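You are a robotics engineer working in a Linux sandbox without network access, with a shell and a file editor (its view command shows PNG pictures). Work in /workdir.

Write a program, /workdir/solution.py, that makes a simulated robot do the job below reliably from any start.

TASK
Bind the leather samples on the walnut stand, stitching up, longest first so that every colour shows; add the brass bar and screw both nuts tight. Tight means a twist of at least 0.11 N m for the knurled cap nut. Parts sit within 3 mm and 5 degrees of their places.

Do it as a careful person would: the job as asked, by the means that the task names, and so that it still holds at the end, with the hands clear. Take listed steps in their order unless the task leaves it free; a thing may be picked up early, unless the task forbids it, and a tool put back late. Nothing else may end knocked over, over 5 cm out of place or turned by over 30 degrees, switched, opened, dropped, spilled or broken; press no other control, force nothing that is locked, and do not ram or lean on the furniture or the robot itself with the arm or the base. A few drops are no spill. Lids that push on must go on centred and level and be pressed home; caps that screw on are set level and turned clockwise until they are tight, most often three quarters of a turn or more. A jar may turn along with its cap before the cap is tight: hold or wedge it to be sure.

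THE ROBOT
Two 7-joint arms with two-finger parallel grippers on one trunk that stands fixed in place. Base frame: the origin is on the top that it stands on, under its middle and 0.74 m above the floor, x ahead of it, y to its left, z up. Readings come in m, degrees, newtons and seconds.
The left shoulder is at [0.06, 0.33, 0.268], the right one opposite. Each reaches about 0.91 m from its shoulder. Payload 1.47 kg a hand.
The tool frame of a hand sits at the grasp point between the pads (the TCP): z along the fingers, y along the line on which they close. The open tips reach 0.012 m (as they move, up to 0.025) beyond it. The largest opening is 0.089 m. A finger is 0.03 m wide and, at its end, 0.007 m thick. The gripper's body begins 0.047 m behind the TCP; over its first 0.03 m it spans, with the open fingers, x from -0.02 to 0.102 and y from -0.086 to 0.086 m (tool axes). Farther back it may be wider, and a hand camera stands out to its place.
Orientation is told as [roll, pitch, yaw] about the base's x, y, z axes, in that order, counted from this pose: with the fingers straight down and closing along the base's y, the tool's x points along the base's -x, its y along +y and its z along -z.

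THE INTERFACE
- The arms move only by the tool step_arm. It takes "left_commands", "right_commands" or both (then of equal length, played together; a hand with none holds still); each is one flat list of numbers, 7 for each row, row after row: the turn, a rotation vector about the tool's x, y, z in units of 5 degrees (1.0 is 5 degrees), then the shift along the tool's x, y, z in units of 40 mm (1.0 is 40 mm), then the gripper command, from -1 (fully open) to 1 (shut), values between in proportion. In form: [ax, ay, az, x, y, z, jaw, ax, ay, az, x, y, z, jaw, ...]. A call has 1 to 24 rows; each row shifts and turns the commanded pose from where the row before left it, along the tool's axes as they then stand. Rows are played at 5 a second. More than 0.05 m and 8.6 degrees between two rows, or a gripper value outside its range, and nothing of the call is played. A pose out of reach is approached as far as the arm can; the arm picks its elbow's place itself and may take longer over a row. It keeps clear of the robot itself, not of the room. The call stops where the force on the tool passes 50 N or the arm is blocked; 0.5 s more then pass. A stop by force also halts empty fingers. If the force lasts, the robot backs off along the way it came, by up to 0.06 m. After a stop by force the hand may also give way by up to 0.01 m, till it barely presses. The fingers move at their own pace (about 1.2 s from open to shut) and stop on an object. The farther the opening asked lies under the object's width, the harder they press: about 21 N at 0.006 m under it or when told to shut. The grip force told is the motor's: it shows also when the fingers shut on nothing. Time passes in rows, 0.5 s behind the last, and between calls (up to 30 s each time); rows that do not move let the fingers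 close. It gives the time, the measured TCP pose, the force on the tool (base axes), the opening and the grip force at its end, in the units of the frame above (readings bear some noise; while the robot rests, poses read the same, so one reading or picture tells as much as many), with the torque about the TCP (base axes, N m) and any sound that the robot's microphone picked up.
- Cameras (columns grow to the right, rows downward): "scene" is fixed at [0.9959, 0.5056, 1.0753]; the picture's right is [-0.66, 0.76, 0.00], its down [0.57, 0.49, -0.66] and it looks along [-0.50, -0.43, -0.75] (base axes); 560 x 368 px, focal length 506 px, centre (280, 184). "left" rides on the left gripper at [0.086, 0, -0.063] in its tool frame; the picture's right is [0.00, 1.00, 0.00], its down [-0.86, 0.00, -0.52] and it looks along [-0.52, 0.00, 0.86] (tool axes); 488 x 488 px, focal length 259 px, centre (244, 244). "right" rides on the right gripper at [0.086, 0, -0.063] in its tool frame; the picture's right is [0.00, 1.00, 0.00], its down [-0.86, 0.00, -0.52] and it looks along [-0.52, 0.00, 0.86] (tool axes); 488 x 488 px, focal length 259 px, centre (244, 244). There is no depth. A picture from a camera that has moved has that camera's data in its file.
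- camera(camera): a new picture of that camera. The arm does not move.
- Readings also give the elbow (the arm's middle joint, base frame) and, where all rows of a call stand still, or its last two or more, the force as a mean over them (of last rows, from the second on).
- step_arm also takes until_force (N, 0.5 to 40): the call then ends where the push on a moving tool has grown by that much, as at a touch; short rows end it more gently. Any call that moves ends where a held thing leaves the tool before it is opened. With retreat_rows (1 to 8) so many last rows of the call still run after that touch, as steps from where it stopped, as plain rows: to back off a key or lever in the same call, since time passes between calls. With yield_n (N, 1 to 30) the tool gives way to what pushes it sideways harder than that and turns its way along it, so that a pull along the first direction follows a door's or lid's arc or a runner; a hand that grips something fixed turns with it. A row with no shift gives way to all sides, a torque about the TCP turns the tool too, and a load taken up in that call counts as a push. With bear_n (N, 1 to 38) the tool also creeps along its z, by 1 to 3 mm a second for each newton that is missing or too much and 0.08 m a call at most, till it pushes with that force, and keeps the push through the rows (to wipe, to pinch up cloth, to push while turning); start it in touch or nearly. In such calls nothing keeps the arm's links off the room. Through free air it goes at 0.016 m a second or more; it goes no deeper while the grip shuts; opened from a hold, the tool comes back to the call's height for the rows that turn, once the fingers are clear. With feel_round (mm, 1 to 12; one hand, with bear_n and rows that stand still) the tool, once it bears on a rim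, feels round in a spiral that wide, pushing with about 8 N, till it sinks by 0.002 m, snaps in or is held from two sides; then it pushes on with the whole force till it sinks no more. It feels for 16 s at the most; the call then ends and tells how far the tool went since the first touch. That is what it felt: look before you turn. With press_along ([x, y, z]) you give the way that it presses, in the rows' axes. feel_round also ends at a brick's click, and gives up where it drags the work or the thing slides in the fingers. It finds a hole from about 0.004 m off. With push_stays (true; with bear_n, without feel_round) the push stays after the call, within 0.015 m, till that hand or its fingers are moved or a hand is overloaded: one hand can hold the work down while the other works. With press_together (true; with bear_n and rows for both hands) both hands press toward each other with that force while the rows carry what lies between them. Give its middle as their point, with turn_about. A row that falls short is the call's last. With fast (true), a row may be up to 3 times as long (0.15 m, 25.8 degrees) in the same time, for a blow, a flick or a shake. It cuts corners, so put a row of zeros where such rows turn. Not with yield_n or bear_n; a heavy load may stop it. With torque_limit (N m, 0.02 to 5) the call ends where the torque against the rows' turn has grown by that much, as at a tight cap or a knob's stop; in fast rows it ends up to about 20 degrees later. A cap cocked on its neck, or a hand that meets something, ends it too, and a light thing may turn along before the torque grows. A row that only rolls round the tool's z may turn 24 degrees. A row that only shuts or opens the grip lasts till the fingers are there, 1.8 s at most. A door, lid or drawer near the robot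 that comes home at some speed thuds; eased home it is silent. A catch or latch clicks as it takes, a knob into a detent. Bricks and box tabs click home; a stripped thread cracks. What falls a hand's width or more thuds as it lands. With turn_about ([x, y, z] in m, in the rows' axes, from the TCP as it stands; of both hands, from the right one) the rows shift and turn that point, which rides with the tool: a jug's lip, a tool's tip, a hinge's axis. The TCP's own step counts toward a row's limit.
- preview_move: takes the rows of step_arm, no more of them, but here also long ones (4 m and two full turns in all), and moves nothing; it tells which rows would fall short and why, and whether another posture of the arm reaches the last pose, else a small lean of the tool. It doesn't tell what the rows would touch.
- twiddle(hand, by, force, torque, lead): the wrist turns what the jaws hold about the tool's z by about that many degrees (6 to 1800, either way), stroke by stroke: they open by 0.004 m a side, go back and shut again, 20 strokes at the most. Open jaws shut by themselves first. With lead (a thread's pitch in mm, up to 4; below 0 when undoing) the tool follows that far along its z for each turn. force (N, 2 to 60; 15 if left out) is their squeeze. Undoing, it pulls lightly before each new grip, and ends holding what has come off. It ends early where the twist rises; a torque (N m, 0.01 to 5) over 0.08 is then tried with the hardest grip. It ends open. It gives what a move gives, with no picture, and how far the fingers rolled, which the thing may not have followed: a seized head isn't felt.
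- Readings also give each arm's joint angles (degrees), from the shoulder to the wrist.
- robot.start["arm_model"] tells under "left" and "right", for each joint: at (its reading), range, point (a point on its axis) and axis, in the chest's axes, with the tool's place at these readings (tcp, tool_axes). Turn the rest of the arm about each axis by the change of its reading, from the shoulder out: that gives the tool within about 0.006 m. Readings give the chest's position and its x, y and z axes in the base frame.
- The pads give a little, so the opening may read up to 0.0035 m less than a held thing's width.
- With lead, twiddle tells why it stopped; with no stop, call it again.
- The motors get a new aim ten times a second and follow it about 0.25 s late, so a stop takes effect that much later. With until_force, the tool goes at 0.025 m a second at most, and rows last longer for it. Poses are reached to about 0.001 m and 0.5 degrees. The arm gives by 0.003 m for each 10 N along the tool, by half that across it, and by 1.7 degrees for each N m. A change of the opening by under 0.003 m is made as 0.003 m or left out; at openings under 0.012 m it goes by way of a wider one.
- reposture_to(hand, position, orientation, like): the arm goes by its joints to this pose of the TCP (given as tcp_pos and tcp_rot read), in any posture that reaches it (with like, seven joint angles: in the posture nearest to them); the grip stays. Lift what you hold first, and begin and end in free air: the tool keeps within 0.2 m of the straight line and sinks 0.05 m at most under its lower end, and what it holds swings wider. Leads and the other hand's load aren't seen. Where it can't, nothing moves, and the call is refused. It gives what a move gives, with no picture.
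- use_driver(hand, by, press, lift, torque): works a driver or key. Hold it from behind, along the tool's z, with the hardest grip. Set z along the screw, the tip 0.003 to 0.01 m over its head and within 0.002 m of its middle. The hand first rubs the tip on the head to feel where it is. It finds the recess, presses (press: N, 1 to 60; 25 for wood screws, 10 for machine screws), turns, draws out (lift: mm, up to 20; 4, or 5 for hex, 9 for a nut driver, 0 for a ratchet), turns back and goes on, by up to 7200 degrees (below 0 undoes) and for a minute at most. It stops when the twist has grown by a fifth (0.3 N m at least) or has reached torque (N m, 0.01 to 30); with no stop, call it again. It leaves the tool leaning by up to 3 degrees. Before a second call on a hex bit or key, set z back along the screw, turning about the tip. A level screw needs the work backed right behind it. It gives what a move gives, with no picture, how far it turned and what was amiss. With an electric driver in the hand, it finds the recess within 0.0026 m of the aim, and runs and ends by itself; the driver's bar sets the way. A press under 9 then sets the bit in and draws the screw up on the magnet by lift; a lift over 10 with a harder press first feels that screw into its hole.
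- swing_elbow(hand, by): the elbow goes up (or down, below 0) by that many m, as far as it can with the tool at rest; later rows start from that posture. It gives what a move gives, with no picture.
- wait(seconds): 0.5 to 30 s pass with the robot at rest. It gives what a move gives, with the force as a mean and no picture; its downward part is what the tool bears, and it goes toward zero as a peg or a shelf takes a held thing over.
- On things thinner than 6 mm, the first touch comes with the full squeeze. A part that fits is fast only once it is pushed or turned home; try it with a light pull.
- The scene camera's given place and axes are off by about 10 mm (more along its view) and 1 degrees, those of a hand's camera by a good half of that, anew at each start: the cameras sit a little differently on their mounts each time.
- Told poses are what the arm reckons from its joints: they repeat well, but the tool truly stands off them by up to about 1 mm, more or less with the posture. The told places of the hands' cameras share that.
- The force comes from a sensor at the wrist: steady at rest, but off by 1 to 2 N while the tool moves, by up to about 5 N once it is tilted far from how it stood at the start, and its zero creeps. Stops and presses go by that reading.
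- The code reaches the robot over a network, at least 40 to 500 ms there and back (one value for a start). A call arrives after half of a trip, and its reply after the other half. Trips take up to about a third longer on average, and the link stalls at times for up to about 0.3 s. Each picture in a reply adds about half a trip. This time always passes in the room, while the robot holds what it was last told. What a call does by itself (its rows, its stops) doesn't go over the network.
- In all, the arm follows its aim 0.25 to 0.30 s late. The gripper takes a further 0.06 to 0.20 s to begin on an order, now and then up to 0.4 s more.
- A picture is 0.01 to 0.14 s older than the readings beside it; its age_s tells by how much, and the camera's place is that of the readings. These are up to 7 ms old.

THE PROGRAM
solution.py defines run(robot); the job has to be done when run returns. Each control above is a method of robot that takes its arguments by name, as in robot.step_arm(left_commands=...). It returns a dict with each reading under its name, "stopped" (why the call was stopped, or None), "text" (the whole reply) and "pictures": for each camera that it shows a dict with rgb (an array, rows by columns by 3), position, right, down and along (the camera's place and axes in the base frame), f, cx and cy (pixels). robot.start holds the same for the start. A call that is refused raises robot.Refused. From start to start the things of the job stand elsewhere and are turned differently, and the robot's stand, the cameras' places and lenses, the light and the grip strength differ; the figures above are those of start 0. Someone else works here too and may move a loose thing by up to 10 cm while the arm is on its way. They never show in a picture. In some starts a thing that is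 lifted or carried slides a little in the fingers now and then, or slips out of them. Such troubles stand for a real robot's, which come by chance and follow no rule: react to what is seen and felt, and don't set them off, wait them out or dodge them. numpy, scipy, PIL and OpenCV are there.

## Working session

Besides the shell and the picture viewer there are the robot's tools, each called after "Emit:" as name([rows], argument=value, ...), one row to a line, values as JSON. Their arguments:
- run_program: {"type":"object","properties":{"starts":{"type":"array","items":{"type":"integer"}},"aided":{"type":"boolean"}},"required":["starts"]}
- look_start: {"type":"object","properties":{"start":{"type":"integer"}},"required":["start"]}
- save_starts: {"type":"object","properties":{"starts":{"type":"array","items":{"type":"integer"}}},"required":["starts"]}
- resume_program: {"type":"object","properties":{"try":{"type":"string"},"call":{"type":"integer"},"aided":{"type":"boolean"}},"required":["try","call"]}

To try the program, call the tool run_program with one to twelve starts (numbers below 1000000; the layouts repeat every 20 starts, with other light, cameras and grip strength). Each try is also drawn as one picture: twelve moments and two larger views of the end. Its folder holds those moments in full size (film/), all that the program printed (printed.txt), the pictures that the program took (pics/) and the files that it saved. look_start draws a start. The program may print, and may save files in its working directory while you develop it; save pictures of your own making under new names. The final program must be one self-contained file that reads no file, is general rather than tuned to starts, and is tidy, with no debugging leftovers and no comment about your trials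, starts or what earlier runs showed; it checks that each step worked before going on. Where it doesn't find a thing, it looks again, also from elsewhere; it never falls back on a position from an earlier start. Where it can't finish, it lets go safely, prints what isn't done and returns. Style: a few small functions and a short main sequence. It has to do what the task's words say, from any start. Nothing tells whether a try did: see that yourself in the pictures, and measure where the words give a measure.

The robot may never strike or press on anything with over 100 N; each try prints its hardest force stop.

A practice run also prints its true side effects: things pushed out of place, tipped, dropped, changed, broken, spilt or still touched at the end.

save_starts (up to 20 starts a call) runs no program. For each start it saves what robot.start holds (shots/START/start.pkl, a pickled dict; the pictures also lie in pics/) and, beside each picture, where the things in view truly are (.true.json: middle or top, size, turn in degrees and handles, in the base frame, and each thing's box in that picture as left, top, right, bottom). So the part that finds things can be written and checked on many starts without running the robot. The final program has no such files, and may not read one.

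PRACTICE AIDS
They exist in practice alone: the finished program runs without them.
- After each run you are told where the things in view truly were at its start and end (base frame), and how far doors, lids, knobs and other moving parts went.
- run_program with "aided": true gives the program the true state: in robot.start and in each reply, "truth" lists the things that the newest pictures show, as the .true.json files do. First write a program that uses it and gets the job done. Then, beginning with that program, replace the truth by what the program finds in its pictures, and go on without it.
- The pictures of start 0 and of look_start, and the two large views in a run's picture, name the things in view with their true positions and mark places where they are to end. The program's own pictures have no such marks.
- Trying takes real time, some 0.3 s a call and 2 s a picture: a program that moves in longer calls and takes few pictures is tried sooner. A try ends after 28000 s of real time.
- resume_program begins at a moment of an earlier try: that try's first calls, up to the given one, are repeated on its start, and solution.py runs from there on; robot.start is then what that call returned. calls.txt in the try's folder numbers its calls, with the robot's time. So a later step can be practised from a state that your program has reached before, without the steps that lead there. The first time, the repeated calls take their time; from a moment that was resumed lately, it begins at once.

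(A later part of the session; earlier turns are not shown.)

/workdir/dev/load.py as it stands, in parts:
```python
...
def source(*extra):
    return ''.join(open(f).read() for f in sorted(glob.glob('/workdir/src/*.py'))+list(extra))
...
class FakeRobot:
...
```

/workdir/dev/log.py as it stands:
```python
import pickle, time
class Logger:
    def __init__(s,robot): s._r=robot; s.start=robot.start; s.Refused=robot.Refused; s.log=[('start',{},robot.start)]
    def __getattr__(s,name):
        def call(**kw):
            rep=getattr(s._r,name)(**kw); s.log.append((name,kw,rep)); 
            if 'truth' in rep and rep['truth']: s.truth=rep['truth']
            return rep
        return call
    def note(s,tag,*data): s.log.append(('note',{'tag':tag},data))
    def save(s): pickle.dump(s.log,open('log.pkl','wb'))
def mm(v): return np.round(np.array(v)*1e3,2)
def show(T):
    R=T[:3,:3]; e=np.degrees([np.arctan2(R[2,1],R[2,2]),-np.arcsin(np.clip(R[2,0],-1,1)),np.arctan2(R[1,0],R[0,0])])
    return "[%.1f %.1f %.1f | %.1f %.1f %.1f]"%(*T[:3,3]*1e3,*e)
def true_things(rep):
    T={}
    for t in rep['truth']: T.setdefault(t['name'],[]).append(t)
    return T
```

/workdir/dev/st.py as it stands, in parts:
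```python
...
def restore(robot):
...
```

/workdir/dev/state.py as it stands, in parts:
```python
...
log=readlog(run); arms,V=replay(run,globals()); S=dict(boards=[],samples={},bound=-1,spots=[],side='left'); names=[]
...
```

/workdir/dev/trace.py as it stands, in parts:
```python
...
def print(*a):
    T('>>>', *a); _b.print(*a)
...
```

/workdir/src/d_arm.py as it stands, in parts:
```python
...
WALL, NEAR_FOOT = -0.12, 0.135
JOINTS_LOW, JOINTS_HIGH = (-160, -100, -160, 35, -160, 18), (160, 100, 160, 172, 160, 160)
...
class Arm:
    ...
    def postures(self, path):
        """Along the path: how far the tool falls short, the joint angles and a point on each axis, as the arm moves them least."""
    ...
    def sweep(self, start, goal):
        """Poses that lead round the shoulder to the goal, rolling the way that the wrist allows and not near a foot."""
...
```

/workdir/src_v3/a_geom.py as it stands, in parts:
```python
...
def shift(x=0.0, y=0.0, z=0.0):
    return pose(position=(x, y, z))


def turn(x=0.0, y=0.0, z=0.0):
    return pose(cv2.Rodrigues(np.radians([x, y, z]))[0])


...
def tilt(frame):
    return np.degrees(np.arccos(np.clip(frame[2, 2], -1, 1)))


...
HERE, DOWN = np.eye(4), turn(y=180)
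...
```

```bash
cd /workdir; cat src/d_arm.py src/h_bench.py
```

```text
# ---------------------------------------------------------------- arms

WALL, NEAR_FOOT = -0.12, 0.135
JOINTS_LOW, JOINTS_HIGH = (-160, -100, -160, 35, -160, 18), (160, 100, 160, 172, 160, 160)
SIDEWAYS = np.array([1, 1, 0])


def from_foot(tool):
    """The level way to the tool from the nearer of the arms' feet."""
    return (tool[:3, 3] - (0.06, np.copysign(0.33, tool[1, 3]), 0)) * SIDEWAYS


def stood_off(tool):
    """The nearest point before an arm's foot at which the hand has room to turn."""
    away = from_foot(tool)
    return tool[:3, 3] + max(0, 0.21 - np.linalg.norm(away)) * unit(unit(away) + (1, 0, 0))


def leeway(tool):
    """Near an arm's foot, the closer poses that must be in reach too if this one is to be safe."""
    away = from_foot(tool)
    return [shift(*-0.008 * unit(away)) @ shift(z=z) @ tool for z in (0, 0.035) if np.linalg.norm(away) < 0.2]


def thinned(path, count):
    """So many poses of the path, chosen to keep its corners."""
    path = np.array(path)
    while len(path) > count:
        one, two = (np.linalg.norm((path[k:] - path[:-k]) * (0.1, 0.1, 0.1, 1), axis=(1, 2)) for k in (1, 2))
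        path = np.delete(path, 1 + np.argmin(one[1:] + one[:-1] - 0.99 * two), 0)
    return path


class Arm:
    def __init__(self, robot, side):
        self.robot, self.side, self.mount = robot, side, CAMERA
        self.sense = 1 if side == "left" else -1
        self.model = {key: np.array(value) for key, value in robot.start["arm_model"][side].items()}
        self.chest = robot.start["chest position"]
        self.shoulder = self.model["point"][0] + self.chest
        self.home = shift(*self.shoulder) @ turn(z=40 * self.sense) @ shift(0.4, 0, 0.05) @ turn(z=40 * self.sense) @ DOWN
        self.read(robot.start)
        self.aim, self.jaw, self.stopped = self.tool, -1.0, None
        self.load, self.held, self.span = None, None, 0.0

    def read(self, reply):
        angles = Rotation.from_euler("xyz", reply[self.side + "_tcp_rot"], degrees=True)
        self.tool = pose(angles.as_matrix(), reply[self.side + "_tcp_pos"]) @ DOWN
        self.opening, self.elbow = reply[self.side + "_gripper_width"], reply[self.side + "_elbow"]
        self.joints, self.twist = np.array(reply[self.side + "_joint angles"]), reply[self.side + "_ft_torque"][2]
        return reply

    def call(self, control, **arguments):
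        try:
            return getattr(self.robot, control)(**arguments)
        except self.robot.Refused as refusal:
            raise Trouble(f"{control} was refused: {refusal}") from None

    def use(self, skill, **arguments):
        """Calls one of the robot's own skills."""
        reply = self.read(self.call(skill, hand=self.side, **arguments))
        self.aim = self.tool
        return reply

    def play(self, control, rows, **options):
        return self.call(control, **{self.side + "_commands": np.ravel(rows).tolist()}, **options)

    def polar(self, point):
        x, y, _ = point - self.shoulder
        return np.array([np.hypot(x, y), np.degrees(np.arctan2(y, x)), point[2]])

    def bearing(self, tool):
        return self.polar(carry(tool, (0, 0, -0.2)))[1]

    def winding(self, tool, middle=180):
        """How far the wrist is rolled from one of its stops; the other lies at 360."""
        return middle + wrap(self.sense * (heading(levelled(tool @ DOWN)) - self.bearing(tool)) - middle)

    def chain(self, joints):
        """The tool's pose at these joint angles, and a point and the direction of each axis."""
        frame, points, axes = shift(*self.chest), [], []
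        for angle, point, axis in zip(joints - self.model["at"], self.model["point"], self.model["axis"]):
            points.append(carry(frame, point))
            axes.append(frame[:3, :3] @ axis)
            frame = frame @ shift(*point) @ turn(*angle * axis) @ shift(*-point)
        return frame @ pose(self.model["tool_axes"].T, self.model["tcp"]), np.array(points), np.array(axes)

    def postures(self, path):
        """Along the path: how far the tool falls short, the joint angles and a point on each axis, as the arm moves them least."""
        joints = self.joints
        tool, points, axes = self.chain(joints)
        for goal in path:
            for _ in range(2):
                rates = np.vstack([np.cross(axes, tool[:3, 3] - points).T, axes.T])
                error = np.r_[(goal - tool)[:3, 3], np.radians(tool[:3, :3] @ turn_between(tool, goal))]
                joints = joints + np.degrees(rates.T @ np.linalg.solve(rates @ rates.T + 1e-5 * np.eye(6), error))
                tool, points, axes = self.chain(joints)
            yield distance(tool, goal), joints, points

    def comfortable(self, path):
        """Whether the arm stays well inside its limits along the path, with the elbow up and clear of the pole and the other arm."""
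        for tool, (short, (*joints, roll), points) in zip(path, self.postures(path)):
            links = np.vstack([np.linspace(points[k], points[k + 1], 8) for k in (1, 3, 5)])
            if (short > 0.003 or (np.clip(joints, JOINTS_LOW, JOINTS_HIGH) != joints).any() or abs(roll) > 168 + tilt(tool @ DOWN) / 3
                    or points[3, 0] < WALL or points[3, 2] < 0.33 or np.hypot(*links[:, :2].T).min() < 0.09
                    or np.hypot(*(links - self.shoulder * (1, -1, 1))[:, :2].T).min() < 0.175):
                return False
        return True

    def sweep(self, start, goal):
        """Poses that lead round the shoulder to the goal, rolling the way that the wrist allows and not near a foot."""
        def stops(tool):
            winding = self.winding(tool, self.joints[6] + 180 if tool is self.aim else 180)
            roll = self.bearing(tool) + self.sense * winding
            return [np.r_[self.polar(point), lean(tool @ DOWN), roll] for point in (tool[:3, 3], stood_off(tool))]

        corners = stops(start) + stops(goal)[::-1]
        steps = [step for first, last in zip(corners, corners[1:]) for step in
                 np.linspace(first, last, 1 + int(np.ceil(np.max(abs(last - first) / (0.025, 2.5, 0.025, 6, 6, 6, 7)))))[:-1]]
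        return [shift(*self.shoulder[:2]) @ turn(z=bearing) @ shift(radius, 0, z) @ turn(z=-bearing) @ turn(*leaning) @ turn(z=roll) @ DOWN
                for radius, bearing, z, *leaning, roll in steps + corners[-1:]]

    def rows(self, goals, step, angle_step=8.4):
        rows, last = [], self.aim
        for goal in goals:
            angle, way = turn_between(last, goal), goal[:3, 3] - last[:3, 3]
            count = 1 + int(max(np.linalg.norm(way) / step, np.linalg.norm(angle) / angle_step))
            for k in range(count):
                axes = (last @ turn(*angle * k / count))[:3, :3]
                rows.append([*angle / count / 5, *axes.T @ way / count / 0.04, self.jaw])
            last = goal
        return np.array(rows)

    def can_follow(self, path):
        rows = self.rows(thinned(path, 24), 1, 180)
        return "every row is in reach" in self.play("preview_move", rows)["text"]

    def move(self, *goals, step=0.045, **options):
        """Goes straight from pose to pose; tells whether the last one was reached."""
        rows = self.rows(goals, step)
        for first in range(0, len(rows), 24):
            reply = self.read(self.play("step_arm", rows[first:first + 24], **options))
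            self.stopped = reply["stopped"]
            if self.stopped or "out of reach" in reply["text"]:
                self.aim = self.tool
                return False
        self.aim = goals[-1] if distance(goals[-1], self.tool) < 0.0015 else pose(goals[-1][:3, :3], self.tool[:3, 3])
        return True

    def glide(self, path, step=0.045):
        """Like move, but raises the elbow on the way wherever it would come near the wall."""
        near = [points[3, 0] < WALL + 0.08 for _, _, points in self.postures(path)]
        first = near.index(True) if any(near) else len(path)
        if first and not self.move(*path[:first], step=step):
            return False
        if first == len(path):
            return True
        self.raise_elbow()
        return self.move(path[first], step=step) and self.glide(path[first + 1:], step)

    def raise_elbow(self):
        self.use("swing_elbow", by=0.1)
        if self.elbow[0] < WALL + 0.05:
            raise Trouble(f"the {self.side} elbow is too near the wall")

    def back_off(self):
        """Draws the hand a little up, and away from an arm's foot that is near."""
        away = from_foot(self.aim)
        self.move(shift(*max(0, NEAR_FOOT - np.linalg.norm(away)) * unit(away)) @ shift(z=0.02) @ self.aim, step=0.02)

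    def settle(self, goal):
        self.move(goal)
        self.rest()
        self.move(goal)

    def lower(self, goal, force=3, step=0.002):
        """Goes gently toward the goal until it is there or touches something."""
        return self.move(goal, step=step, until_force=force)

    def feel_round(self, millimetres):
        """Bears down lightly and circles until the load sinks over a post."""
        self.read(self.play("step_arm", [(0, 0, 0, 0, 0, 0, self.jaw)] * 3, bear_n=4, feel_round=millimetres))
        self.aim = self.tool

    def reposture(self):
        """Goes home by the joints, which brings back the plain elbow-up posture."""
        angles = Rotation.from_matrix((self.home @ DOWN)[:3, :3]).as_euler("xyz", degrees=True)
        like = [-self.sense * self.bearing(self.home), -15, 0, 120, 0, 75, self.winding(self.home) - 180]
        self.use("reposture_to", position=self.home[:3, 3].tolist(), orientation=angles.tolist(), like=like)

    def open_to(self, opening):
        self.jaw = float(np.clip(1 - 2 * opening / FULLY_OPEN, -1, 1))

    def grip(self, opening):
        self.open_to(opening)
        self.move(self.aim)

    def clasp(self, span):
        """Closes on a thing of this width; tells whether it is there."""
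        self.span = span
        self.grip(span - 0.009)
        return self.has_hold()

    def has_hold(self):
        return abs(self.opening - self.span) < 0.002

    def check_load(self):
        if self.load and not self.has_hold():
            raise Trouble(f"{self.load.name} slipped out of the fingers")

    def release(self):
        self.grip(self.span + PLAY)
        self.load = None

    def rest(self):
        """Lets the arm settle, and draws the reckoned aim toward where the tool truly stands."""
        self.read(self.call("wait", seconds=0.5))
        drift = 0.4 * (inv(self.aim) @ self.tool)[:3, 3]
        self.aim = self.aim @ shift(*drift) @ turn(*0.4 * turn_between(self.aim, self.tool))

    def look(self):
        self.rest()
        return View(self.call("camera", camera=self.side)["pictures"][self.side], self)


# ---------------------------------------------------------------- the bench

TABLE = Box(HERE, (-0.04, 0.52), (-0.29, 0.41), (-0.02, 0))
BOARD = Box(HERE, (-BOARD_LENGTH / 2, BOARD_LENGTH / 2), (-BOARD_WIDTH / 2, BOARD_WIDTH / 2), (0, BOARD_THICK))
STAND = Box(HERE, (STAND_BACK, STAND_FRONT), (-STAND_HALF, STAND_HALF), (0, STAND_TOP))
NAME_PLATE = Box(HERE, (STAND_FRONT, STAND_FRONT + 0.001), (-0.03, 0.03), (0.004, 0.014))
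POSTS = [Box(shift(y=y), (-0.003, 0.003), (-0.003, 0.003), (0, POST_TOP)) for y in (-HOLE_Y, HOLE_Y)]
ROBOT = [Box(HERE, (-0.1, 0.08), (-0.028, 0.028), (0, 0.115)), Box(HERE, (-0.025, 0.02), (-0.02, 0.02), (0, 1)),
         Box(HERE, (-0.05, 0.05), (-0.05, 0.05), (0, 0.05))] + [
         Box(shift(0.06, y), (-0.05, 0.05), (-0.05, 0.05), (0, 0.33)) for y in (-0.33, 0.33)]
OUT_OF_BOUNDS = ROBOT + [Box(HERE, (-1, 1), (-1, 1), (-1, 0)), Box(HERE, (-1, -0.045), (-1, 1), (0, 0.15)),
                         Box(HERE, (-1, WALL), (-1, 1), (0, 1))]
MARGINS = [Box(HERE, (-1, 1), (-1, -0.31), (0, 0.13)), Box(HERE, (-1, 1), (0.45, 1), (0, 0.06))]
SURVEY = [shift(x, y, 0.19) @ turn(z=10) @ turn(y=pitch) @ DOWN for x, y, pitch in
          ((0.36, 0.04, 25), (0.33, 0.14, 50), (0.36, 0.2, 25), (0.48, 0.2, 25), (0.47, -0.08, 25), (0.34, -0.14, 25), (0.28, -0.13, 28))]


class Bench:
    """The arms, of which one works while the other is parked, and what is known of the things before them."""

    def __init__(self, robot):
        self.arms = [Arm(robot, "left"), Arm(robot, "right")]
        self.arm, self.chance, self.doubt = self.arms[0], np.random.default_rng(0), 0.0
        self.samples = [Sample(number) for number in range(len(SAMPLE_LENGTHS))]
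        self.bar = Bar()
        self.parts = self.samples + [self.bar, Nut(-1), Nut(1)]
        self.stand, self.boards, self.pedestals, self.spots, self.bound = None, [], [], [], []

    def stack(self):
        return [part.body.moved(self.stand @ part.place) for part in self.bound]

    def outline(self, eye):
        """The stand's edges that the stack leaves in sight, and the bar's once it is on."""
        edges, offset = stand_outline(eye), np.r_[Bar.place[:3, 3], 0, 0, 0]
        for part in self.bound:
            edges = edges[~part.body.moved(part.place).hides(eye, edges[:, :3], 0.0008)]
        return np.vstack([edges, bar_outline(eye - offset[:3]) + offset]) if self.bar in self.bound else edges

    def ground(self):
        """What things can lie on."""
        stand = [STAND.moved(self.stand)] if self.stand is not None else []
        return [TABLE] + [BOARD.moved(board) for board in self.boards] + self.pedestals + stand + self.stack()

    def posts(self):
        return [post.moved(self.stand) for post in POSTS if self.stand is not None]

    def things(self, but=None):
        """Everything on the table, with a little room round it."""
        loose = [part.box() for part in self.parts if part.frame is not None and part is not but]
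        return [box.moved(HERE, 0.0015 * SIDEWAYS) for box in self.ground() + self.posts() + loose + self.spots]

    def route(self, arm, start, goal, opening):
        """The path from start to goal, raised as far as it takes to pass over everything."""
        path, things, heights = arm.sweep(start, goal), self.things(), []
        for tool in path:
            boxes = hand_boxes(tool, opening) + ([arm.load.body.moved(tool @ arm.held)] if arm.load else [])
            heights.append(tool[2, 3] + max(0, headroom(boxes, things, 0.02), headroom(boxes, OUT_OF_BOUNDS + MARGINS)))
        heights = np.max([heights, heights[:1] + heights[:-1], heights[1:] + heights[-1:]], 0)
        heights = np.minimum(np.maximum.accumulate(heights), np.maximum.accumulate(heights[::-1])[::-1])
        return [shift(z=min(height - tool[2, 3], 0.7)) @ tool for tool, height in zip(path, heights)]

    def travel(self, goal, opening=None):
        """Takes the working arm up, across and down to the goal; an empty hand gets the opening once it is up."""
        arm = self.arm
        path = self.route(arm, arm.aim, goal, opening or arm.opening)
        if max(tool[2, 3] for tool in path) > 0.5:
            raise Trouble(f"there is no way for the {arm.side} arm")
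        self.follow(path[:1], 0.02)
        if opening:
            arm.open_to(opening)
        self.follow(path, 0.045)
        if distance(arm.aim, goal) > 0.001:
            self.follow([goal], 0.02)

    def follow(self, path, step):
        arm = self.arm
        arm.glide(path, step)
        arm.check_load()
        if arm.stopped or distance(arm.tool, path[-1]) > 0.012:
            raise Trouble(f"the {arm.side} arm did not get through")

    def park(self):
        if lowest(hand_boxes(self.arm.aim, self.arm.opening)) < POST_TOP + 0.1:
            self.travel(self.arm.home, FULLY_OPEN)
        self.arm.reposture()

    def take_up(self, arm):
        if arm is not self.arm:
            self.park()
            self.arm = arm

    def choose(self, plans, opening):
        """The cheapest of the plans (cost, poses, anything) that an arm can follow; that arm goes to work."""
        def effort(plan, arm):
            rolling = abs(arm.winding(plan[1][0]) - arm.winding(arm.aim)) / 720
            return plan[0] + rolling + 0.6 * (arm is not self.arm) + self.doubt * self.chance.random()

        arms = [self.arm] if self.arm.load else self.arms
        for plan, arm in sorted(itertools.product(plans, arms), key=lambda pair: effort(*pair)):
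            legs = list(zip([arm.aim, *plan[1]], plan[1]))
            if arm.comfortable([tool for leg in legs for tool in arm.sweep(*leg)]):
                routes = [self.route(arm, start, goal, opening) + [goal] for start, goal in legs]
                if arm.comfortable(sum(routes, [])):
                    self.take_up(arm)
                    if arm.can_follow([tool for route in routes for tool in route + leeway(route[-1])]):
                        return plan
        return None

    def is_free(self, tool, opening, margin):
        return headroom(hand_boxes(tool, opening), self.things() + OUT_OF_BOUNDS + MARGINS, margin) <= 0

    def look_from(self, tool):
        self.travel(tool, FULLY_OPEN)
        return self.arm.look()

    def look_round(self, point, size):
        """Two close pictures of a place, from different sides."""
        plans, views, blockers = [], [], ROBOT + self.stack()
        for reach, pitch, yaw, aside in itertools.product((0.1, 0.15, 0.24), (0, 20, 40), range(0, 360, 30), (0, -0.5, 0.5)):
            tool = turn(z=yaw) @ turn(y=pitch) @ DOWN
            back = -(tool @ CAMERA)[:3, :3] @ unit(np.array([aside, -0.05, 1]))
            tool = shift(*point + (reach + size / 2) * back - (tool @ CAMERA)[:3, 3]) @ tool
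            if self.is_free(tool, FULLY_OPEN, 0.01):
                hidden = [any(box.hides(point + 0.15 * back, point + (0, 0, 0.005), margin) for box in blockers) for margin in (0, 0.008)]
                slant = abs(np.degrees(np.arccos(back[2])) - 30)
                plans.append((12 * reach + abs(aside) / 2 + slant / 15 + 3 * sum(hidden), [tool], back))
        for _ in range(2):
            plan = self.choose(plans, FULLY_OPEN)
            if plan:
                views.append(self.look_from(plan[1][0]))
                plans = [other for other in plans if other[2] @ plan[2] < 0.82]
        return views

    def refit_stand(self, view):
        carried = [self.arm.load.body.moved(view.tool @ self.arm.held)] if self.arm.load else []
        stand, support = follow_stand([view], self.outline, self.stand, 0.03, carried)
        if support < 0.3:
            raise Trouble("the stand is not where it was")
        self.stand = stand

    def calibrate(self, arm):
        """Measures how the arm's camera sits, and with it the stand."""
        self.take_up(arm)
        views = [self.look_from(self.stand @ shift(x, 0, 0.14) @ turn(z=yaw * arm.sense) @ DOWN)
                 for x, yaw in ((0.07, 0), (0.03, 0), (0, 40))]
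        fit_mount(arm, views, (0.6, 0.6, 0.6), 0.018)
        stand, support = level_mount(arm, views, self.stand, [])
        if support < 0.4:
            raise Trouble("the stand does not show clearly")
        self.stand = stand

    def survey(self):
        """Finds the stand and every loose thing, each time from a little elsewhere."""
        left, aside = self.arms[0], shift(*self.doubt * self.chance.uniform(-0.02, 0.02, 2))
        self.take_up(left)
        views = [self.look_from(aside @ tool) for tool in SURVEY]
        if not self.boards:
            fit_mount(left, views, (0.6, 0.6, 0.6), 0.018)
        self.find_stand(views)
        if not self.boards:
            for arm in self.arms:
                self.calibrate(arm)
        self.find_parts(views)

    def find_stand(self, views):
        stand, support = follow_stand(views, self.outline, self.stand, 0.11) if self.boards else find_stand(views)
        if support < 0.3:
            raise Trouble("the stand is not to be seen")
        self.stand = stand

    def sunk(self, part, frame):
        """How deep the part would lie in the ground or in a loose sample at this frame; below zero, how high above."""
        loose = [sample.box(-0.016 * SIDEWAYS) for sample in self.samples if sample.frame is not None and sample is not part]
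        return headroom([part.body.moved(frame, -0.004 * SIDEWAYS)], self.ground() + loose)

    def find_samples(self, views):
        """Looks for the loose samples where they were, then everywhere; the clearest sighting counts first."""
        loose, found = self.samples[len(self.bound):], []
        for sample in loose:
            sample.confirm(views)
        for sample in loose:
            if sample.frame is None:
                sightings = fit_sample(views, sample.length, lambda guess: self.sunk(sample, guess) < 0.025)
                found += [(support - 0.2 * (abs(frame[2, 3] - SAMPLE_REST) > 0.004), frame, sample) for frame, support in sightings]
        for _, frame, sample in sorted(found, key=lambda sighting: -sighting[0]):
            if sample.frame is None and self.sunk(sample, frame) < 0.0035:
                sample.frame = frame

    def find_parts(self, views):
        self.find_samples(views)
        if not self.boards:
            self.find_boards(views)
        for part in self.parts[len(self.samples):]:
            part.frame = None
        known = [sample.box((0, 0, 0.005)) for sample in self.samples if sample.frame is not None] + self.stack()
        spots = brass_spots(views, self.ground(), known + self.posts() + [NAME_PLATE.moved(self.stand)])
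        self.spots = sorted(spots, key=lambda spot: -spot.frame[0, 3])

    def find_boards(self, views):
        if any(sample.frame is None for sample in self.samples):
            raise Trouble("not all samples are to be seen")
        middles = [shift(*sample.box().frame[:2, 3]) @ turn(z=heading(sample.frame)) for sample in self.samples]
        for side in (1, -1):
            self.boards.append(find_board(views, [middle for middle in middles if side * (middle - self.stand)[1, 3] > 0])[0])
        self.pedestals = [Box(middle, (0.008 - length / 2, length / 2 - 0.008), (-0.012, 0.012), (0, SAMPLE_REST - SAMPLE_THICK))
                          for middle, length in zip(middles, SAMPLE_LENGTHS)]
```

```bash
cd /workdir; cat src/g_parts.py; cat dev/trace.py | head -80; cat tr.sh; cat dev/state.py | head -60; cat /tmp/t9.py
```

```text
# ---------------------------------------------------------------- parts

Hold = collections.namedtuple("Hold", "cost pitch pose width")


class Part:
    """A thing to be bound: frame is where it lies, if that is known, and place where it belongs on the stand."""
    frame, tried, misses = None, False, 0

    def box(self, grown=0.0):
        return self.body.moved(self.frame, grown)

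    def gape(self, width):
        """How wide the fingers come down round it; near an arm's foot fully, which keeps their tips off that."""
        return FULLY_OPEN if np.linalg.norm(from_foot(self.box().frame)) < NEAR_FOOT else width + PLAY

    def holds(self):
        """Each way to take it between the fingers, with the hand's pose on it."""
        for (cost, anchor), (yaw, width), pitch in itertools.product(self.anchors, self.widths.items(), range(-165, 181, 15)):
            for aside in (0, 0.009, -0.009):
                off_corner = abs(aside - 0.009 * (abs(pitch) > 15))
                depth = self.bites[pitch != 0] - finger_reach(width)
                yield Hold(cost + 120 * off_corner, pitch, anchor @ turn(z=yaw) @ turn(y=pitch) @ DOWN @ shift(aside, 0, depth), width)

    def seat(self, stand, hand):
        """Where the hand, posed so on it, has it in its place; turned as far as may be to keep the camera toward the robot."""
        return min((stand @ self.place @ turn(z=spin) @ hand for spin in self.spins), key=lambda tool: abs(heading(tool @ DOWN)))


class Plate(Part):
    bites, rounding, climb, sliding = (0.004, 0.005), np.array([0.003, 0.003, 0.0025]), 0.01, {"bear_n": 4}

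    def touches(self, middle, bearing):
        """Poses in which the shut fingers stand on it, to draw it along."""
        top = shift(*middle[:3, 3]) @ shift(z=self.thick / 2 + finger_reach(0))
        return [top @ turn(z=heading(middle) + yaw) @ DOWN for yaw in range(0, 360, 90)]

    def in_fingers(self, view, frame):
        """Where it hangs in the fingers, as near to where it was gripped as the picture allows."""
        fits = [refit([view], self.outline, frame, slack) for slack in self.slacks]
        frame, support = best((frame, support - 0.1 * rank) for rank, (frame, support) in enumerate(fits))
        if support < 0.3:
            raise Trouble(f"{self.name} has shifted in the fingers")
        return frame

    def is_on(self, stand, view, blockers):
        """Whether its outline shows at its place, with another colour beyond its free end."""
        place = stand @ self.place
        frame, support = refit([view], self.outline, place, (0, 0, 1, 0.001, 0.001, 0.001), blockers)
        return support > 0.3 and distance(frame, place) < 0.004 and contrast([view], place, self.end) > 0.15


class Sample(Plate):
    spins, thick, widths = (0,), SAMPLE_THICK, {0: SAMPLE_WIDTH, 180: SAMPLE_WIDTH}
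    slacks = [(1, 5, 1, 0.005, 0.001, 0.003)]

    def __init__(self, number):
        self.length = self.size = SAMPLE_LENGTHS[number]
        self.end = self.length - HOLE_INSET
        self.name, self.outline = f"sample {number + 1}", sample_outline(self.length)
        self.place = shift(z=STAND_TOP + SAMPLE_THICK * (number + 1))
        self.body = Box(HERE, (-HOLE_INSET, self.end), (-SAMPLE_WIDTH / 2, SAMPLE_WIDTH / 2), (-self.thick, 0))
        middle = min(self.length / 2 - HOLE_INSET, 0.055)
        self.anchors = [(30 * abs(x - middle), shift(x, 0, -0.0025)) for x in {middle, 0.002, self.length - 0.03}]

    def suits(self, hold):
        """Whether the camera sees past the sample to the posts when it is held so."""
        return (hold.pose @ CAMERA)[0, 3] < -0.02

    def confirm(self, views):
        """Forgets where it lay unless it still shows there."""
        if self.frame is not None:
            frame, support = refit(views, self.outline, self.frame, (0, 0, 3, 0.005, 0.005, 0.002))
            self.frame = frame if support > 0.45 else None

    def follow(self, view):
        """Finds it again in a picture from just above, and tells from the seams which way up it is."""
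        top = self.frame if tilt(self.frame) < 90 else self.frame @ TURNED_OVER
        top, support = fit_plate([view], self.outline, refit([view], self.outline, top, (1, 1, 3, 0.005, 0.005, 0.005))[0])
        self.frame = top if stitching(view, top, self.length) > STITCHED else top @ TURNED_OVER
        return support > 0.35


class Bar(Plate):
    name, spins, thick, size, end = "the bar", (0, 180), BAR_THICK, SAMPLE_WIDTH, BAR_WIDTH / 2
    outline, anchors = staticmethod(bar_outline), [(0, shift(z=-0.0025))]
    widths, slacks = {**Sample.widths, 90: BAR_WIDTH, 270: BAR_WIDTH}, [(0.5, 0.7, 0.5, 0.002, 0.0005, 0.0003)] + Sample.slacks
    place = shift(z=STAND_TOP + len(SAMPLE_LENGTHS) * SAMPLE_THICK + BAR_THICK)
    body = Box(HERE, (-BAR_WIDTH / 2, BAR_WIDTH / 2), (-SAMPLE_WIDTH / 2, SAMPLE_WIDTH / 2), (-BAR_THICK, 0))

    def suits(self, hold):
        return hold.width > BAR_WIDTH

    def sightings(self, views, point):
        return [(frame, support) for frame, support in fit_bar(views, point) if support > (0.65 if frame[2, 3] > 0.035 else 0.5)]

    def follow(self, view):
        self.frame, support = refit([view], self.outline, self.frame, (1, 1, 3, 0.003, 0.003, 0.001))
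        return support > 0.35


class Nut(Part):
    size, bites, spins, turned = 2 * NUT_RADIUS, (0.005, 0.0065), range(0, 360, 15), 0
    anchors, widths = [(0, shift(z=NUT_HEIGHT / 2))], dict.fromkeys(spins, size)
    rounding, climb, sliding = np.array([0.008, 0.008, 0.006]), 0, {"until_force": 6}
    body = Box(HERE, (-NUT_RADIUS, NUT_RADIUS), (-NUT_RADIUS, NUT_RADIUS), (0, NUT_HEIGHT))

    def __init__(self, side):
        self.name, self.place = "the second nut" if side > 0 else "the first nut", Bar.place @ shift(y=side * HOLE_Y)

    def suits(self, hold):
        """Whether it stands upright and on the axis that the wrist turns about when it is held so."""
        return np.hypot(*hold.pose[:2, 3]) < 0.001 and tilt(self.frame) < 1

    def touches(self, middle, bearing):
        """Poses in which the shut fingers stand behind it, to push it along."""
        behind = shift(*middle[:3, 3]) @ turn(z=bearing) @ shift(-0.021, 0, 0.0025 + finger_reach(0))
        return [behind @ turn(z=yaw) @ DOWN @ shift(aside) for yaw in (-90, 90) for aside in (0, 0.011, -0.011)]

    def sightings(self, views, point):
        self.views = views
        return [(frame, score) for frame, score in [fit_nut(views, point)] if score > 0.28]

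    def follow(self, view):
        middle = self.box().frame[:3, 3]
        self.views = self.views[-2:] + [view]
        fresh, _ = fit_nut(self.views, middle)
        turned = self.frame if tilt(inv(self.frame) @ fresh) < 25 else fresh
        self.frame, score = fit_nut([view], middle, pose(turned[:3, :3])[None])
        return score > 0.26




# ================================================================ dev tracing
import time as _time, traceback as _tb, builtins as _b
_out = open('trace.txt', 'w')
_state = {'robot': None, 'bench': None}
def T(*a):
    r = _state['robot']
    t = next((x[2]['time'] for x in reversed(r.log) if x[0] != 'note' and 'time' in x[2]), 0) if r else 0
    n = sum(x[0] != 'note' for x in r.log) - 1 if r else 0
    _b.print(f"[{t:6.1f} #{n} cpu{_time.process_time():5.0f}]", *a, file=_out, flush=True)
def print(*a):
    T('>>>', *a); _b.print(*a)
def _desc(x):
    if isinstance(x, np.bool_): return str(x)
    if isinstance(x, np.ndarray) and x.shape == (4, 4): return show(x)
    if isinstance(x, Part): return x.name + (' @' + show(x.frame) if x.frame is not None else '')
    if isinstance(x, (float, np.floating)): return f'{x:.3f}'
    if isinstance(x, np.ndarray): return str(np.round(x, 3))
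    if isinstance(x, tuple): return '(' + ', '.join(_desc(y) for y in x) + ')'
    if isinstance(x, list) and x and isinstance(x[0], tuple) and len(x[0]) == 2: return 'best ' + _desc(best(x))
    if isinstance(x, list): return f'[{len(x)}]'
    if isinstance(x, Arm): return x.side
    if isinstance(x, (Bench, View)) or callable(x): return '.'
    if isinstance(x, Box): return 'box ' + show(x.frame) + str(mm(x.half))
    return str(x)[:60]
def _wrap(owner, name, before=True, after=True, args=True):
    f = owner[name] if isinstance(owner, dict) else getattr(owner, name)
    def g(*a, **k):
        if before: T(name, *([_desc(x) for x in a] if args else []))
        r = f(*a, **k)
        if after: T('  ' + name, '->', _desc(r), *[_desc(x) for x in a if isinstance(x, Part)])
        return r
    if isinstance(owner, dict): owner[name] = g
    else: setattr(owner, name, g)
G = globals()
for _n in ('bind', 'fasten', 'thread', 'start_nut', 'tighten', 'let_go', 'put_down', 'drag'): _wrap(G, _n, after=False)
for _n in ('locate', 'pick_up', 'hover', 'shows_in_place', 'stitching', 'refit', 'fit_nut', 'fit_bar', 'level_mount', 'find_stand', 'follow_stand', 'find_board', 'stroke', 'finds_on_post', 'touch_post'): _wrap(G, _n, before=False)
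for _n in ('survey', 'look_round'): _wrap(Bench, _n)
_wrap(Bench, 'park', after=False)
_fr = Arm.feel_round
def _f2(s, m):
    a = s.tool; _fr(s, m); T('    feel_round', show(a), '->', show(s.tool), _state['robot'].log[-1][2]['stopped'])
Arm.feel_round = _f2
_choose = Bench.choose
def _c(s, plans, opening):
    r = _choose(s, plans, opening); T('  choose', len(plans), '->', s.arm.side, *([f'{r[0]:.2f}'] + [show(x) for x in r[1]] if r else ['NONE'])); return r
Bench.choose = _c
_cf = Arm.can_follow
def _cf2(s, path):
    r = _cf(s, path)
    if not r: T('    preview', _state['robot'].log[-1][2]['text'].split('(')[-1][:110], show(path[-1]))
    return r
Arm.can_follow = _cf2
_move = Arm.move
def _m(s, *goals, **k):
    r = _move(s, *goals, **k)
    if not r: T('    stopped', s.side, str(s.stopped)[:70], show(s.tool), 'goal', show(goals[-1]), 'twist', s.twist)
    return r
Arm.move = _m
_use = Arm.use
def _u(s, skill, **k):
    r = _use(s, skill, **k)
    if skill != 'reposture_to' or r['stopped']: T('    use', skill, k if skill != 'reposture_to' else '', '->', r['stopped'], r.get('fingers rolled'), show(s.tool), mm(s.opening))
    return r
Arm.use = _u
_fp = Bench.find_parts
def _f(s, views):
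    _fp(s, views)
    for p in s.samples: 
        if p not in s.bound: T('   ', _desc(p))
    for b in s.spots: T('    spot', _desc(b))
Bench.find_parts = _f
_look = Arm.look
def _l(s):
    v = _look(s); T('    picture', sum(x[0] == 'camera' for x in _state['robot'].log), s.side, show(v.tool)); _state['robot'].note('mount', s.mount); return v
Arm.look = _l
_init = Bench.__init__
def _i(s, robot): _init(s, robot); _state['bench'] = s
Bench.__init__ = _i
#!/bin/bash
# tr.sh run pattern [before] [max]
grep -B${3:-6} -m${4:-3} -E "$2" /workdir/runs/$1/trace.txt | sed -E 's/ +/ /g; s/ cpu ?[0-9]+//; s/stopped in row [0-9]+ \((left|right) hand\): //; s/-0\.0 /0 /g; s/ 0\.0 / 0 /g' | cut -c1-${W:-210}
"""python dev/state.py RUN CALL -> writes dev/st.py holding the bench state as of that call (from the trace)"""
import sys,re; sys.path.insert(0,'/workdir')
from dev.load import *
exec(source('/workdir/dev/log.py'))
run,call=sys.argv[1],int(sys.argv[2])
def P(txt):
    n=[float(x) for x in re.search(r'\[(-?[\d.]+) (-?[\d.]+) (-?[\d.]+) \| (-?[\d.]+) (-?[\d.]+) (-?[\d.]+)\]',txt).groups()]
    return pose(Rotation.from_euler('xyz',n[3:],degrees=True).as_matrix(),np.array(n[:3])/1e3)
log=readlog(run); arms,V=replay(run,globals()); S=dict(boards=[],samples={},bound=-1,spots=[],side='left'); names=[]
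for l in open(f'/workdir/runs/{run}/trace.txt'):
    m=re.search(r'#(\d+)',l)
    if not m or int(m.group(1))>call: continue
    if 'level_mount ->' in l: S['stand']=P(l)
    if 'find_board ->' in l: S['boards'].append(P(l))
    m=re.search(r'\]     sample (\d+) @',l)
    if m and int(m.group(1)) not in S['samples']: S['samples'][int(m.group(1))]=P(l)
    m=re.search(r'\] (bind|fasten) \. ([^@\n]*)',l)
    if m and m.group(2).strip() not in names: names.append(m.group(2).strip())
    m=re.search(r'picture \d+ (left|right)',l)
    if m: S['side']=m.group(1)
S['bound']=len(names)-1; S['mounts']={s:a.mount for s,a in arms.items()}; S['model']=log[0][2]['arm_model']
calls=[x for x in log if x[0]!='note']; S['jaw']={s:-1.0 for s in arms}; S['reads']={}
for n,kw,r in calls[:call+1]:
    for s in arms:
        if n=='step_arm' and s+'_commands' in kw: S['jaw'][s]=kw[s+'_commands'][-1]
    if 'left_tcp_pos' in r and n!='preview_move': S['reads']={k:v for k,v in r.items() if k not in('pictures','truth','text','arm_model')}
open('/workdir/dev/st.py','w').write('\nSTATE = '+repr(pickle.dumps(S))+'''
def restore(robot):
    S = pickle.loads(STATE); robot.start = dict(S['reads'], arm_model=S['model']); robot.log[0] = ('start', {}, robot.start)
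    b = Bench(robot); b.stand = S['stand']; b.boards = S['boards']; b.bound = b.parts[:S['bound']]
    for a in b.arms: a.mount = S['mounts'][a.side]; a.jaw = S['jaw'][a.side]
    b.arm = b.arms[S['side'] == 'right']
    for k, s in enumerate(b.samples):
        s.frame = S['samples'][k + 1]; middle = shift(*s.box().frame[:2, 3]) @ turn(z=heading(s.frame))
        b.pedestals.append(Box(middle, (0.008 - s.length / 2, s.length / 2 - 0.008), (-0.012, 0.012), (0, SAMPLE_REST - SAMPLE_THICK)))
        if s in b.bound: s.frame = None
    return b
def truly(robot, word):
    return [(mm(t['centre']).tolist(), t['yaw'], t['tilt']) for t in robot.truth if word in t['name']]
''')
print(S['bound'],S['side'],S['jaw'])
import sys,re,time; sys.path.insert(0,'/workdir')
from dev.load import *
exec(source('/workdir/dev/log.py','/workdir/dev/st.py'))
r=FakeRobot({}); r.log=[0]; b=restore(r); s=b.samples[2]
def F(x,y,z,a,p,w): return pose(Rotation.from_euler('xyz',[a,p,w],degrees=True).as_matrix(),np.array([x,y,z])/1e3)
for f in (F(291.9,-13.7,17.6,27,-0.7,1.6),F(341,-12.8,16.7,26.6,0.4,1.6),F(126,-92,19.8,15,0,2),F(126,-118,13,0,0,2),F(250,-200,26,0,0,40)):
    s.frame=f; t=time.time(); print('direct',len(plans_to_bind(b,s)),'shift',len(plans_to_shift(b,s)),end=' '); s.frame=None
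    P=sorted(plans_to_drag(b,s,f),key=lambda p:p[0]); print(len(P),'%.0fs'%(time.time()-t))
    for p in P[:9:4]: print('   %.2f'%p[0],show(p[1][0]),mm((p[1][1]-p[1][0])[:3,3]))
```

```bash
cd /workdir; W=220 ./tr.sh 035_start42 "no place" 25 1; echo ------; W=220 ./tr.sh 035_start11 "no place" 25 1
```

```text
[ 491.8 #349] hover -> [218.5 46.2 84.4 | -180.0 -0.7 -172.9]
[ 498.8 #355] stopped right the force on the tool changed by as muc [218.4 46.0 85.8 | -179.9 -0.9 -172.8] goal [218.5 46.2 81.4 | -180.0 -0.7 -172.9] twist 0.0
[ 500.1 #357] choose 2 -> right 0.00 [313.9 57.9 115.5 | 180.0 0 -173.0]
[ 504.6 #361] picture 43 right [314.0 58.0 115.6 | 180.0 0.1 -173.0]
[ 504.6 #361] refit -> ([205.7 44.2 68.8 | 0 0 7.1], 0.938)
[ 504.6 #361] shows_in_place -> True sample 10
[ 504.6 #361] bind . the bar
[ 504.6 #361] look_round . [0.214 0.352 0.014] 0.054
[ 504.6 #362] preview row 15: the arm would meet the robot's body; short by 0.008 m and 0 degrees; no clear posture reaches the la [231.6 350.6 97.4 | 180.0 0 180.0]
[ 504.6 #363] choose 151 -> right 1.32 [236.0 338.7 62.4 | 180.0 0 150.0]
[ 510.8 #367] picture 44 right [236.9 338.1 62.4 | 179.8 0.4 150.0]
[ 510.8 #367] park .
[ 525.7 #374] choose 105 -> left 1.60 [284.2 342.9 37.4 | 180.0 -20.0 120.0]
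[ 536.8 #380] picture 45 left [285.5 342.3 37.5 | 179.8 -20.0 120.6]
[ 536.8 #380] look_round -> [2]
[ 536.8 #380] fit_bar -> best ([213.2 352.5 16.7 | 0 0 128.9], 0.625)
[ 536.8 #380] locate -> None the bar @[213.2 352.5 16.0 | 0 0 128.9]
[ 536.8 #380] choose 6 -> left NONE
[ 536.8 #381] choose 51 -> left 1.64 [213.7 351.9 32.8 | 180.0 -30.0 128.9]
[ 542.4 #384] use swing_elbow {'by': 0.1} -> None None [250.2 354.5 63.3 | 180.0 -30.1 129.1] 66.8
[ 545.1 #388] picture 46 left [214.0 351.5 62.4 | 180.0 -30.1 129.2]
[ 545.1 #388] refit -> ([212.8 352.4 15.4 | -0.1 0 128.6], 0.662)
[ 550.5 #392] pick_up -> True the bar
[ 550.5 #392] put_down .
[ 550.5 #392] choose 552 -> left NONE
[ 550.5 #392] >>> Trouble: there is no place to put the bar down.
------
[ 976.2 #633] fasten . the second nut
[ 976.2 #633] look_round . [0.019 0.19 0.006] 0.017
[ 976.2 #634] choose 25 -> left 2.20 [89.4 151.1 57.2 | 180.0 -20.0 90.0]
[ 984.8 #637] use swing_elbow {'by': 0.1} -> None None [128.6 94.8 132.9 | -167.5 -1.6 7.2] 89.0
[ 988.4 #640] use swing_elbow {'by': 0.1} -> None None [118.9 114.0 128.9 | -168.9 -12.4 47.6] 89.0
[ 992.6 #644] picture 64 left [89.5 151.2 57.3 | 180.0 -20.0 90.1]
[ 992.6 #644] park .
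[1007.4 #649] use swing_elbow {'by': 0.1} -> None None [372.1 571.5 317.6 | 180.0 0.4 -95.5] 89.0
[1010.0 #652] choose 5 -> right 2.58 [70.3 137.9 67.4 | 180.0 0 -150.0]
[1025.5 #659] picture 65 right [70.6 137.3 67.4 | -179.7 0.2 -150.4]
[1025.5 #659] look_round -> [2]
[1025.5 #659] fit_nut -> ([19.3 188.0 1.8 | 0 0 0.0], 0.477)
[1025.5 #659] locate -> None the second nut @[19.3 188.0 0.5 | 0 0 0.0]
[1025.5 #659] choose 2 -> right NONE
[1025.5 #660] preview row 14: the arm would meet the robot's body; short by 0.003 m and 0 degrees; another posture of the arm reac [27.8 194.0 62.1 | 180.0 -45.0 165.0]
[1025.5 #660] park .
[1043.2 #666] choose 91 -> left 1.43 [20.4 186.9 28.2 | 180.0 -30.0 135.0]
[1059.3 #671] use swing_elbow {'by': 0.1} -> None None [42.8 152.7 64.5 | 179.9 -29.8 135.0] 29.4
[1062.3 #674] use swing_elbow {'by': 0.1} -> None None [25.0 178.4 64.1 | -179.7 -30.1 134.8] 29.4
[1065.1 #678] picture 66 left [20.9 187.6 58.5 | 179.9 -29.8 134.9]
[1065.1 #678] fit_nut -> ([19.4 188.0 1.8 | 0 0 0.0], 0.468)
[1065.1 #678] fit_nut -> ([19.6 188.0 0.5 | 0 0 0.0], 0.435)
[1071.3 #682] pick_up -> True the second nut
[1071.3 #682] put_down .
[1071.3 #682] choose 1023 -> left NONE
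[1071.3 #682] >>> Trouble: there is no place to put the second nut down.
```

```bash
cd /workdir; cat > /tmp/c1.py <<'EOF'
import sys,re,time,subprocess; sys.path.insert(0,'/workdir')
from dev.load import *
run,call=sys.argv[1],sys.argv[2]
subprocess.run(['python','dev/state.py',run,call])
exec(source('/workdir/dev/log.py','/workdir/dev/st.py'))
r=FakeRobot({}); r.log=[0]; b=restore(r); a=b.arms[0]
print(a.joints,a.elbow,show(a.tool))
def why(a,path):
    out=[]
    for k,(tool,(short,(*joints,roll),points)) in enumerate(zip(path,a.postures(path))):
        links=np.vstack([np.linspace(points[k],points[k+1],8) for k in (1,3,5)])
        w=[]
        if short>0.003: w.append('short %.3f'%short)
        if (np.clip(joints,JOINTS_LOW,JOINTS_HIGH)!=joints).any(): w.append('joints %s'%np.round(joints))
        if abs(roll)>168+tilt(tool@DOWN)/3: w.append('roll %.0f'%roll)
        if points[3,0]<WALL: w.append('wall %.3f'%points[3,0])
        if points[3,2]<0.33: w.append('elbow low %.3f'%points[3,2])
        if np.hypot(*links[:,:2].T).min()<0.09: w.append('pole %.3f'%np.hypot(*links[:,:2].T).min())
        if np.hypot(*(links-a.shoulder*(1,-1,1))[:,:2].T).min()<0.175: w.append('other')
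        if w: out.append((k,w))
    return out
print(why(a,[a.tool]))
for g in (shift(0.3,0.25,0.04)@turn(z=100)@DOWN, shift(0.3,-0.1,0.04)@turn(z=60)@DOWN, a.home):
    p=a.sweep(a.aim,g); print(len(p), why(a,p)[:12])
EOF
python /tmp/c1.py 035_start42 392; python /tmp/c1.py 035_start11 682;  W=200 ./tr.sh 035_start42 "no place" 0 9;  grep -A30 "no place" runs/035_start42/trace.txt | cut -c1-180 | head -50
```

```text
10 left {'left': -0.013513513513513375, 'right': -1.0}
[-14.2 -28.5  35.  173.2  -2.2  55.  144.2] [-0.0311, 0.2759, 0.5459] [212.2 351.7 56.1 | 179.9 -29.7 128.6]
[(0, ['joints [-14. -29.  35. 173.  -2.  55.]'])]
34 [(0, ['joints [-14. -29.  35. 173.  -2.  55.]']), (32, ['joints [ 19. -18.  -1. 172.  -2.  27.]']), (33, ['joints [ 21. -18.  -3. 172.  -2.  25.]'])]
40 [(0, ['joints [-14. -29.  35. 173.  -2.  55.]'])]
37 [(0, ['joints [-14. -29.  35. 173.  -2.  55.]'])]
12 left {'left': 0.8198198198198198, 'right': -1.0}
[  58.3  -25.8   27.6  172.6   32.9   61.5 -168.1] [-0.0058, 0.3899, 0.5521] [20.6 187.5 50.7 | 179.9 -30.0 135.0]
[(0, ['joints [ 58. -26.  28. 173.  33.  61.]'])]
36 [(0, ['joints [ 58. -26.  28. 173.  33.  61.]']), (35, ['joints [  4. -18.  18. 172.  13.  26.]'])]
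23 [(0, ['joints [ 58. -26.  28. 173.  33.  61.]'])]
60 [(0, ['joints [ 58. -26.  28. 173.  33.  61.]'])]
[ 550.5 #392] >>> Trouble: there is no place to put the bar down.
--
[ 555.8 #394] >>> Trouble: there is no place to put the bar down.
[ 550.5 #392 cpu   43] >>> Trouble: there is no place to put the bar down.
[ 550.5 #392 cpu   43] let_go .
[ 555.8 #394 cpu   43] put_down .
[ 555.8 #394 cpu   46]   choose 552 -> left NONE
[ 555.8 #394 cpu   46] >>> Trouble: there is no place to put the bar down.
[ 555.8 #394 cpu   46] let_go .
[ 561.0 #396 cpu   46] put_down .
[ 561.0 #397 cpu   48]   choose 552 -> left 2.08 [358.5 315.5 36.6 | 179.9 -29.7 89.8]
[ 564.4 #398 cpu   48]     use swing_elbow {'by': 0.1} -> None None [212.7 352.1 96.1 | 179.9 -29.8 128.6] 54.0
[ 566.1 #400 cpu   48]     use swing_elbow {'by': 0.1} -> None None [213.0 352.0 96.2 | 179.9 -29.8 128.6] 54.0
[ 573.4 #404 cpu   48]     stopped left stopped in row 8 (left hand): the force on the tool changed by as much [358.6 315.4 36.1 | -179.9 -29.8 89.5] goal [358.5 315.5 30.6 | 179.9
[ 574.8 #405 cpu   48] park .
[ 587.8 #410 cpu   48] survey .
[ 598.9 #416 cpu   48]     picture 47 left [377.5 21.7 190.2 | 179.6 -24.9 -169.3]
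[ 602.8 #420 cpu   48]     picture 48 left [347.4 121.8 190.0 | -179.9 -49.5 -170.2]
[ 606.6 #424 cpu   48]     picture 49 left [377.5 181.6 190.2 | 179.8 -24.8 -169.8]
[ 610.7 #428 cpu   48]     picture 50 left [496.5 182.3 190.2 | 179.8 -24.9 -169.8]
[ 615.8 #432 cpu   48]     picture 51 left [487.4 -98.0 190.1 | 179.8 -24.8 -169.8]
[ 619.9 #436 cpu   48]     picture 52 left [356.9 -158.1 189.9 | -179.8 -25.1 -170.1]
[ 623.3 #440 cpu   48]     picture 53 left [297.5 -148.6 190.1 | 179.8 -27.9 -169.9]
[ 623.3 #440 cpu   49]   refit -> ([205.8 44.8 -0.1 | 0.0 -0.0 6.8], 0.779)
[ 623.3 #440 cpu   49]   follow_stand -> ([205.8 44.8 -0.1 | 0.0 -0.0 6.8], 0.779)
[ 623.3 #440 cpu   49]     spot box [490.6 169.9 6.0 | 0.0 -0.0 115.5][7.32 4.99 9.  ]
[ 623.3 #440 cpu   49]     spot box [416.6 66.0 6.0 | 0.0 -0.0 143.5][8.79 7.13 9.  ]
[ 623.3 #440 cpu   49]     spot box [360.0 315.8 14.0 | 0.0 -0.0 179.9][26.45 12.59  9.  ]
[ 623.3 #440 cpu   49]     spot box [292.9 35.9 55.0 | 0.0 -0.0 81.6][13.51  4.87  9.  ]
[ 623.3 #440 cpu   49]     spot box [262.2 49.8 65.0 | 0.0 -0.0 96.3][26.08  5.4   9.  ]
[ 623.3 #440 cpu   49]   survey -> None
[ 623.3 #440 cpu   49] bind . the bar
[ 623.3 #440 cpu   49] look_round . [0.36  0.316 0.014] 0.054
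[ 623.3 #441 cpu   50]   choose 250 -> left 1.32 [372.9 338.1 62.4 | 180.0 0.0 -120.0]
[ 634.5 #447 cpu   50]     picture 54 left [373.4 337.8 61.8 | -179.6 -0.2 -120.2]
[ 634.5 #448 cpu   50]   choose 130 -> left 1.32 [337.6 328.7 62.4 | 180.0 0.0 -30.0]
[ 640.2 #452 cpu   50]     picture 55 left [337.4 328.2 61.7 | -180.0 -0.0 -30.2]
[ 640.2 #452 cpu   50]   look_round -> [2]
```

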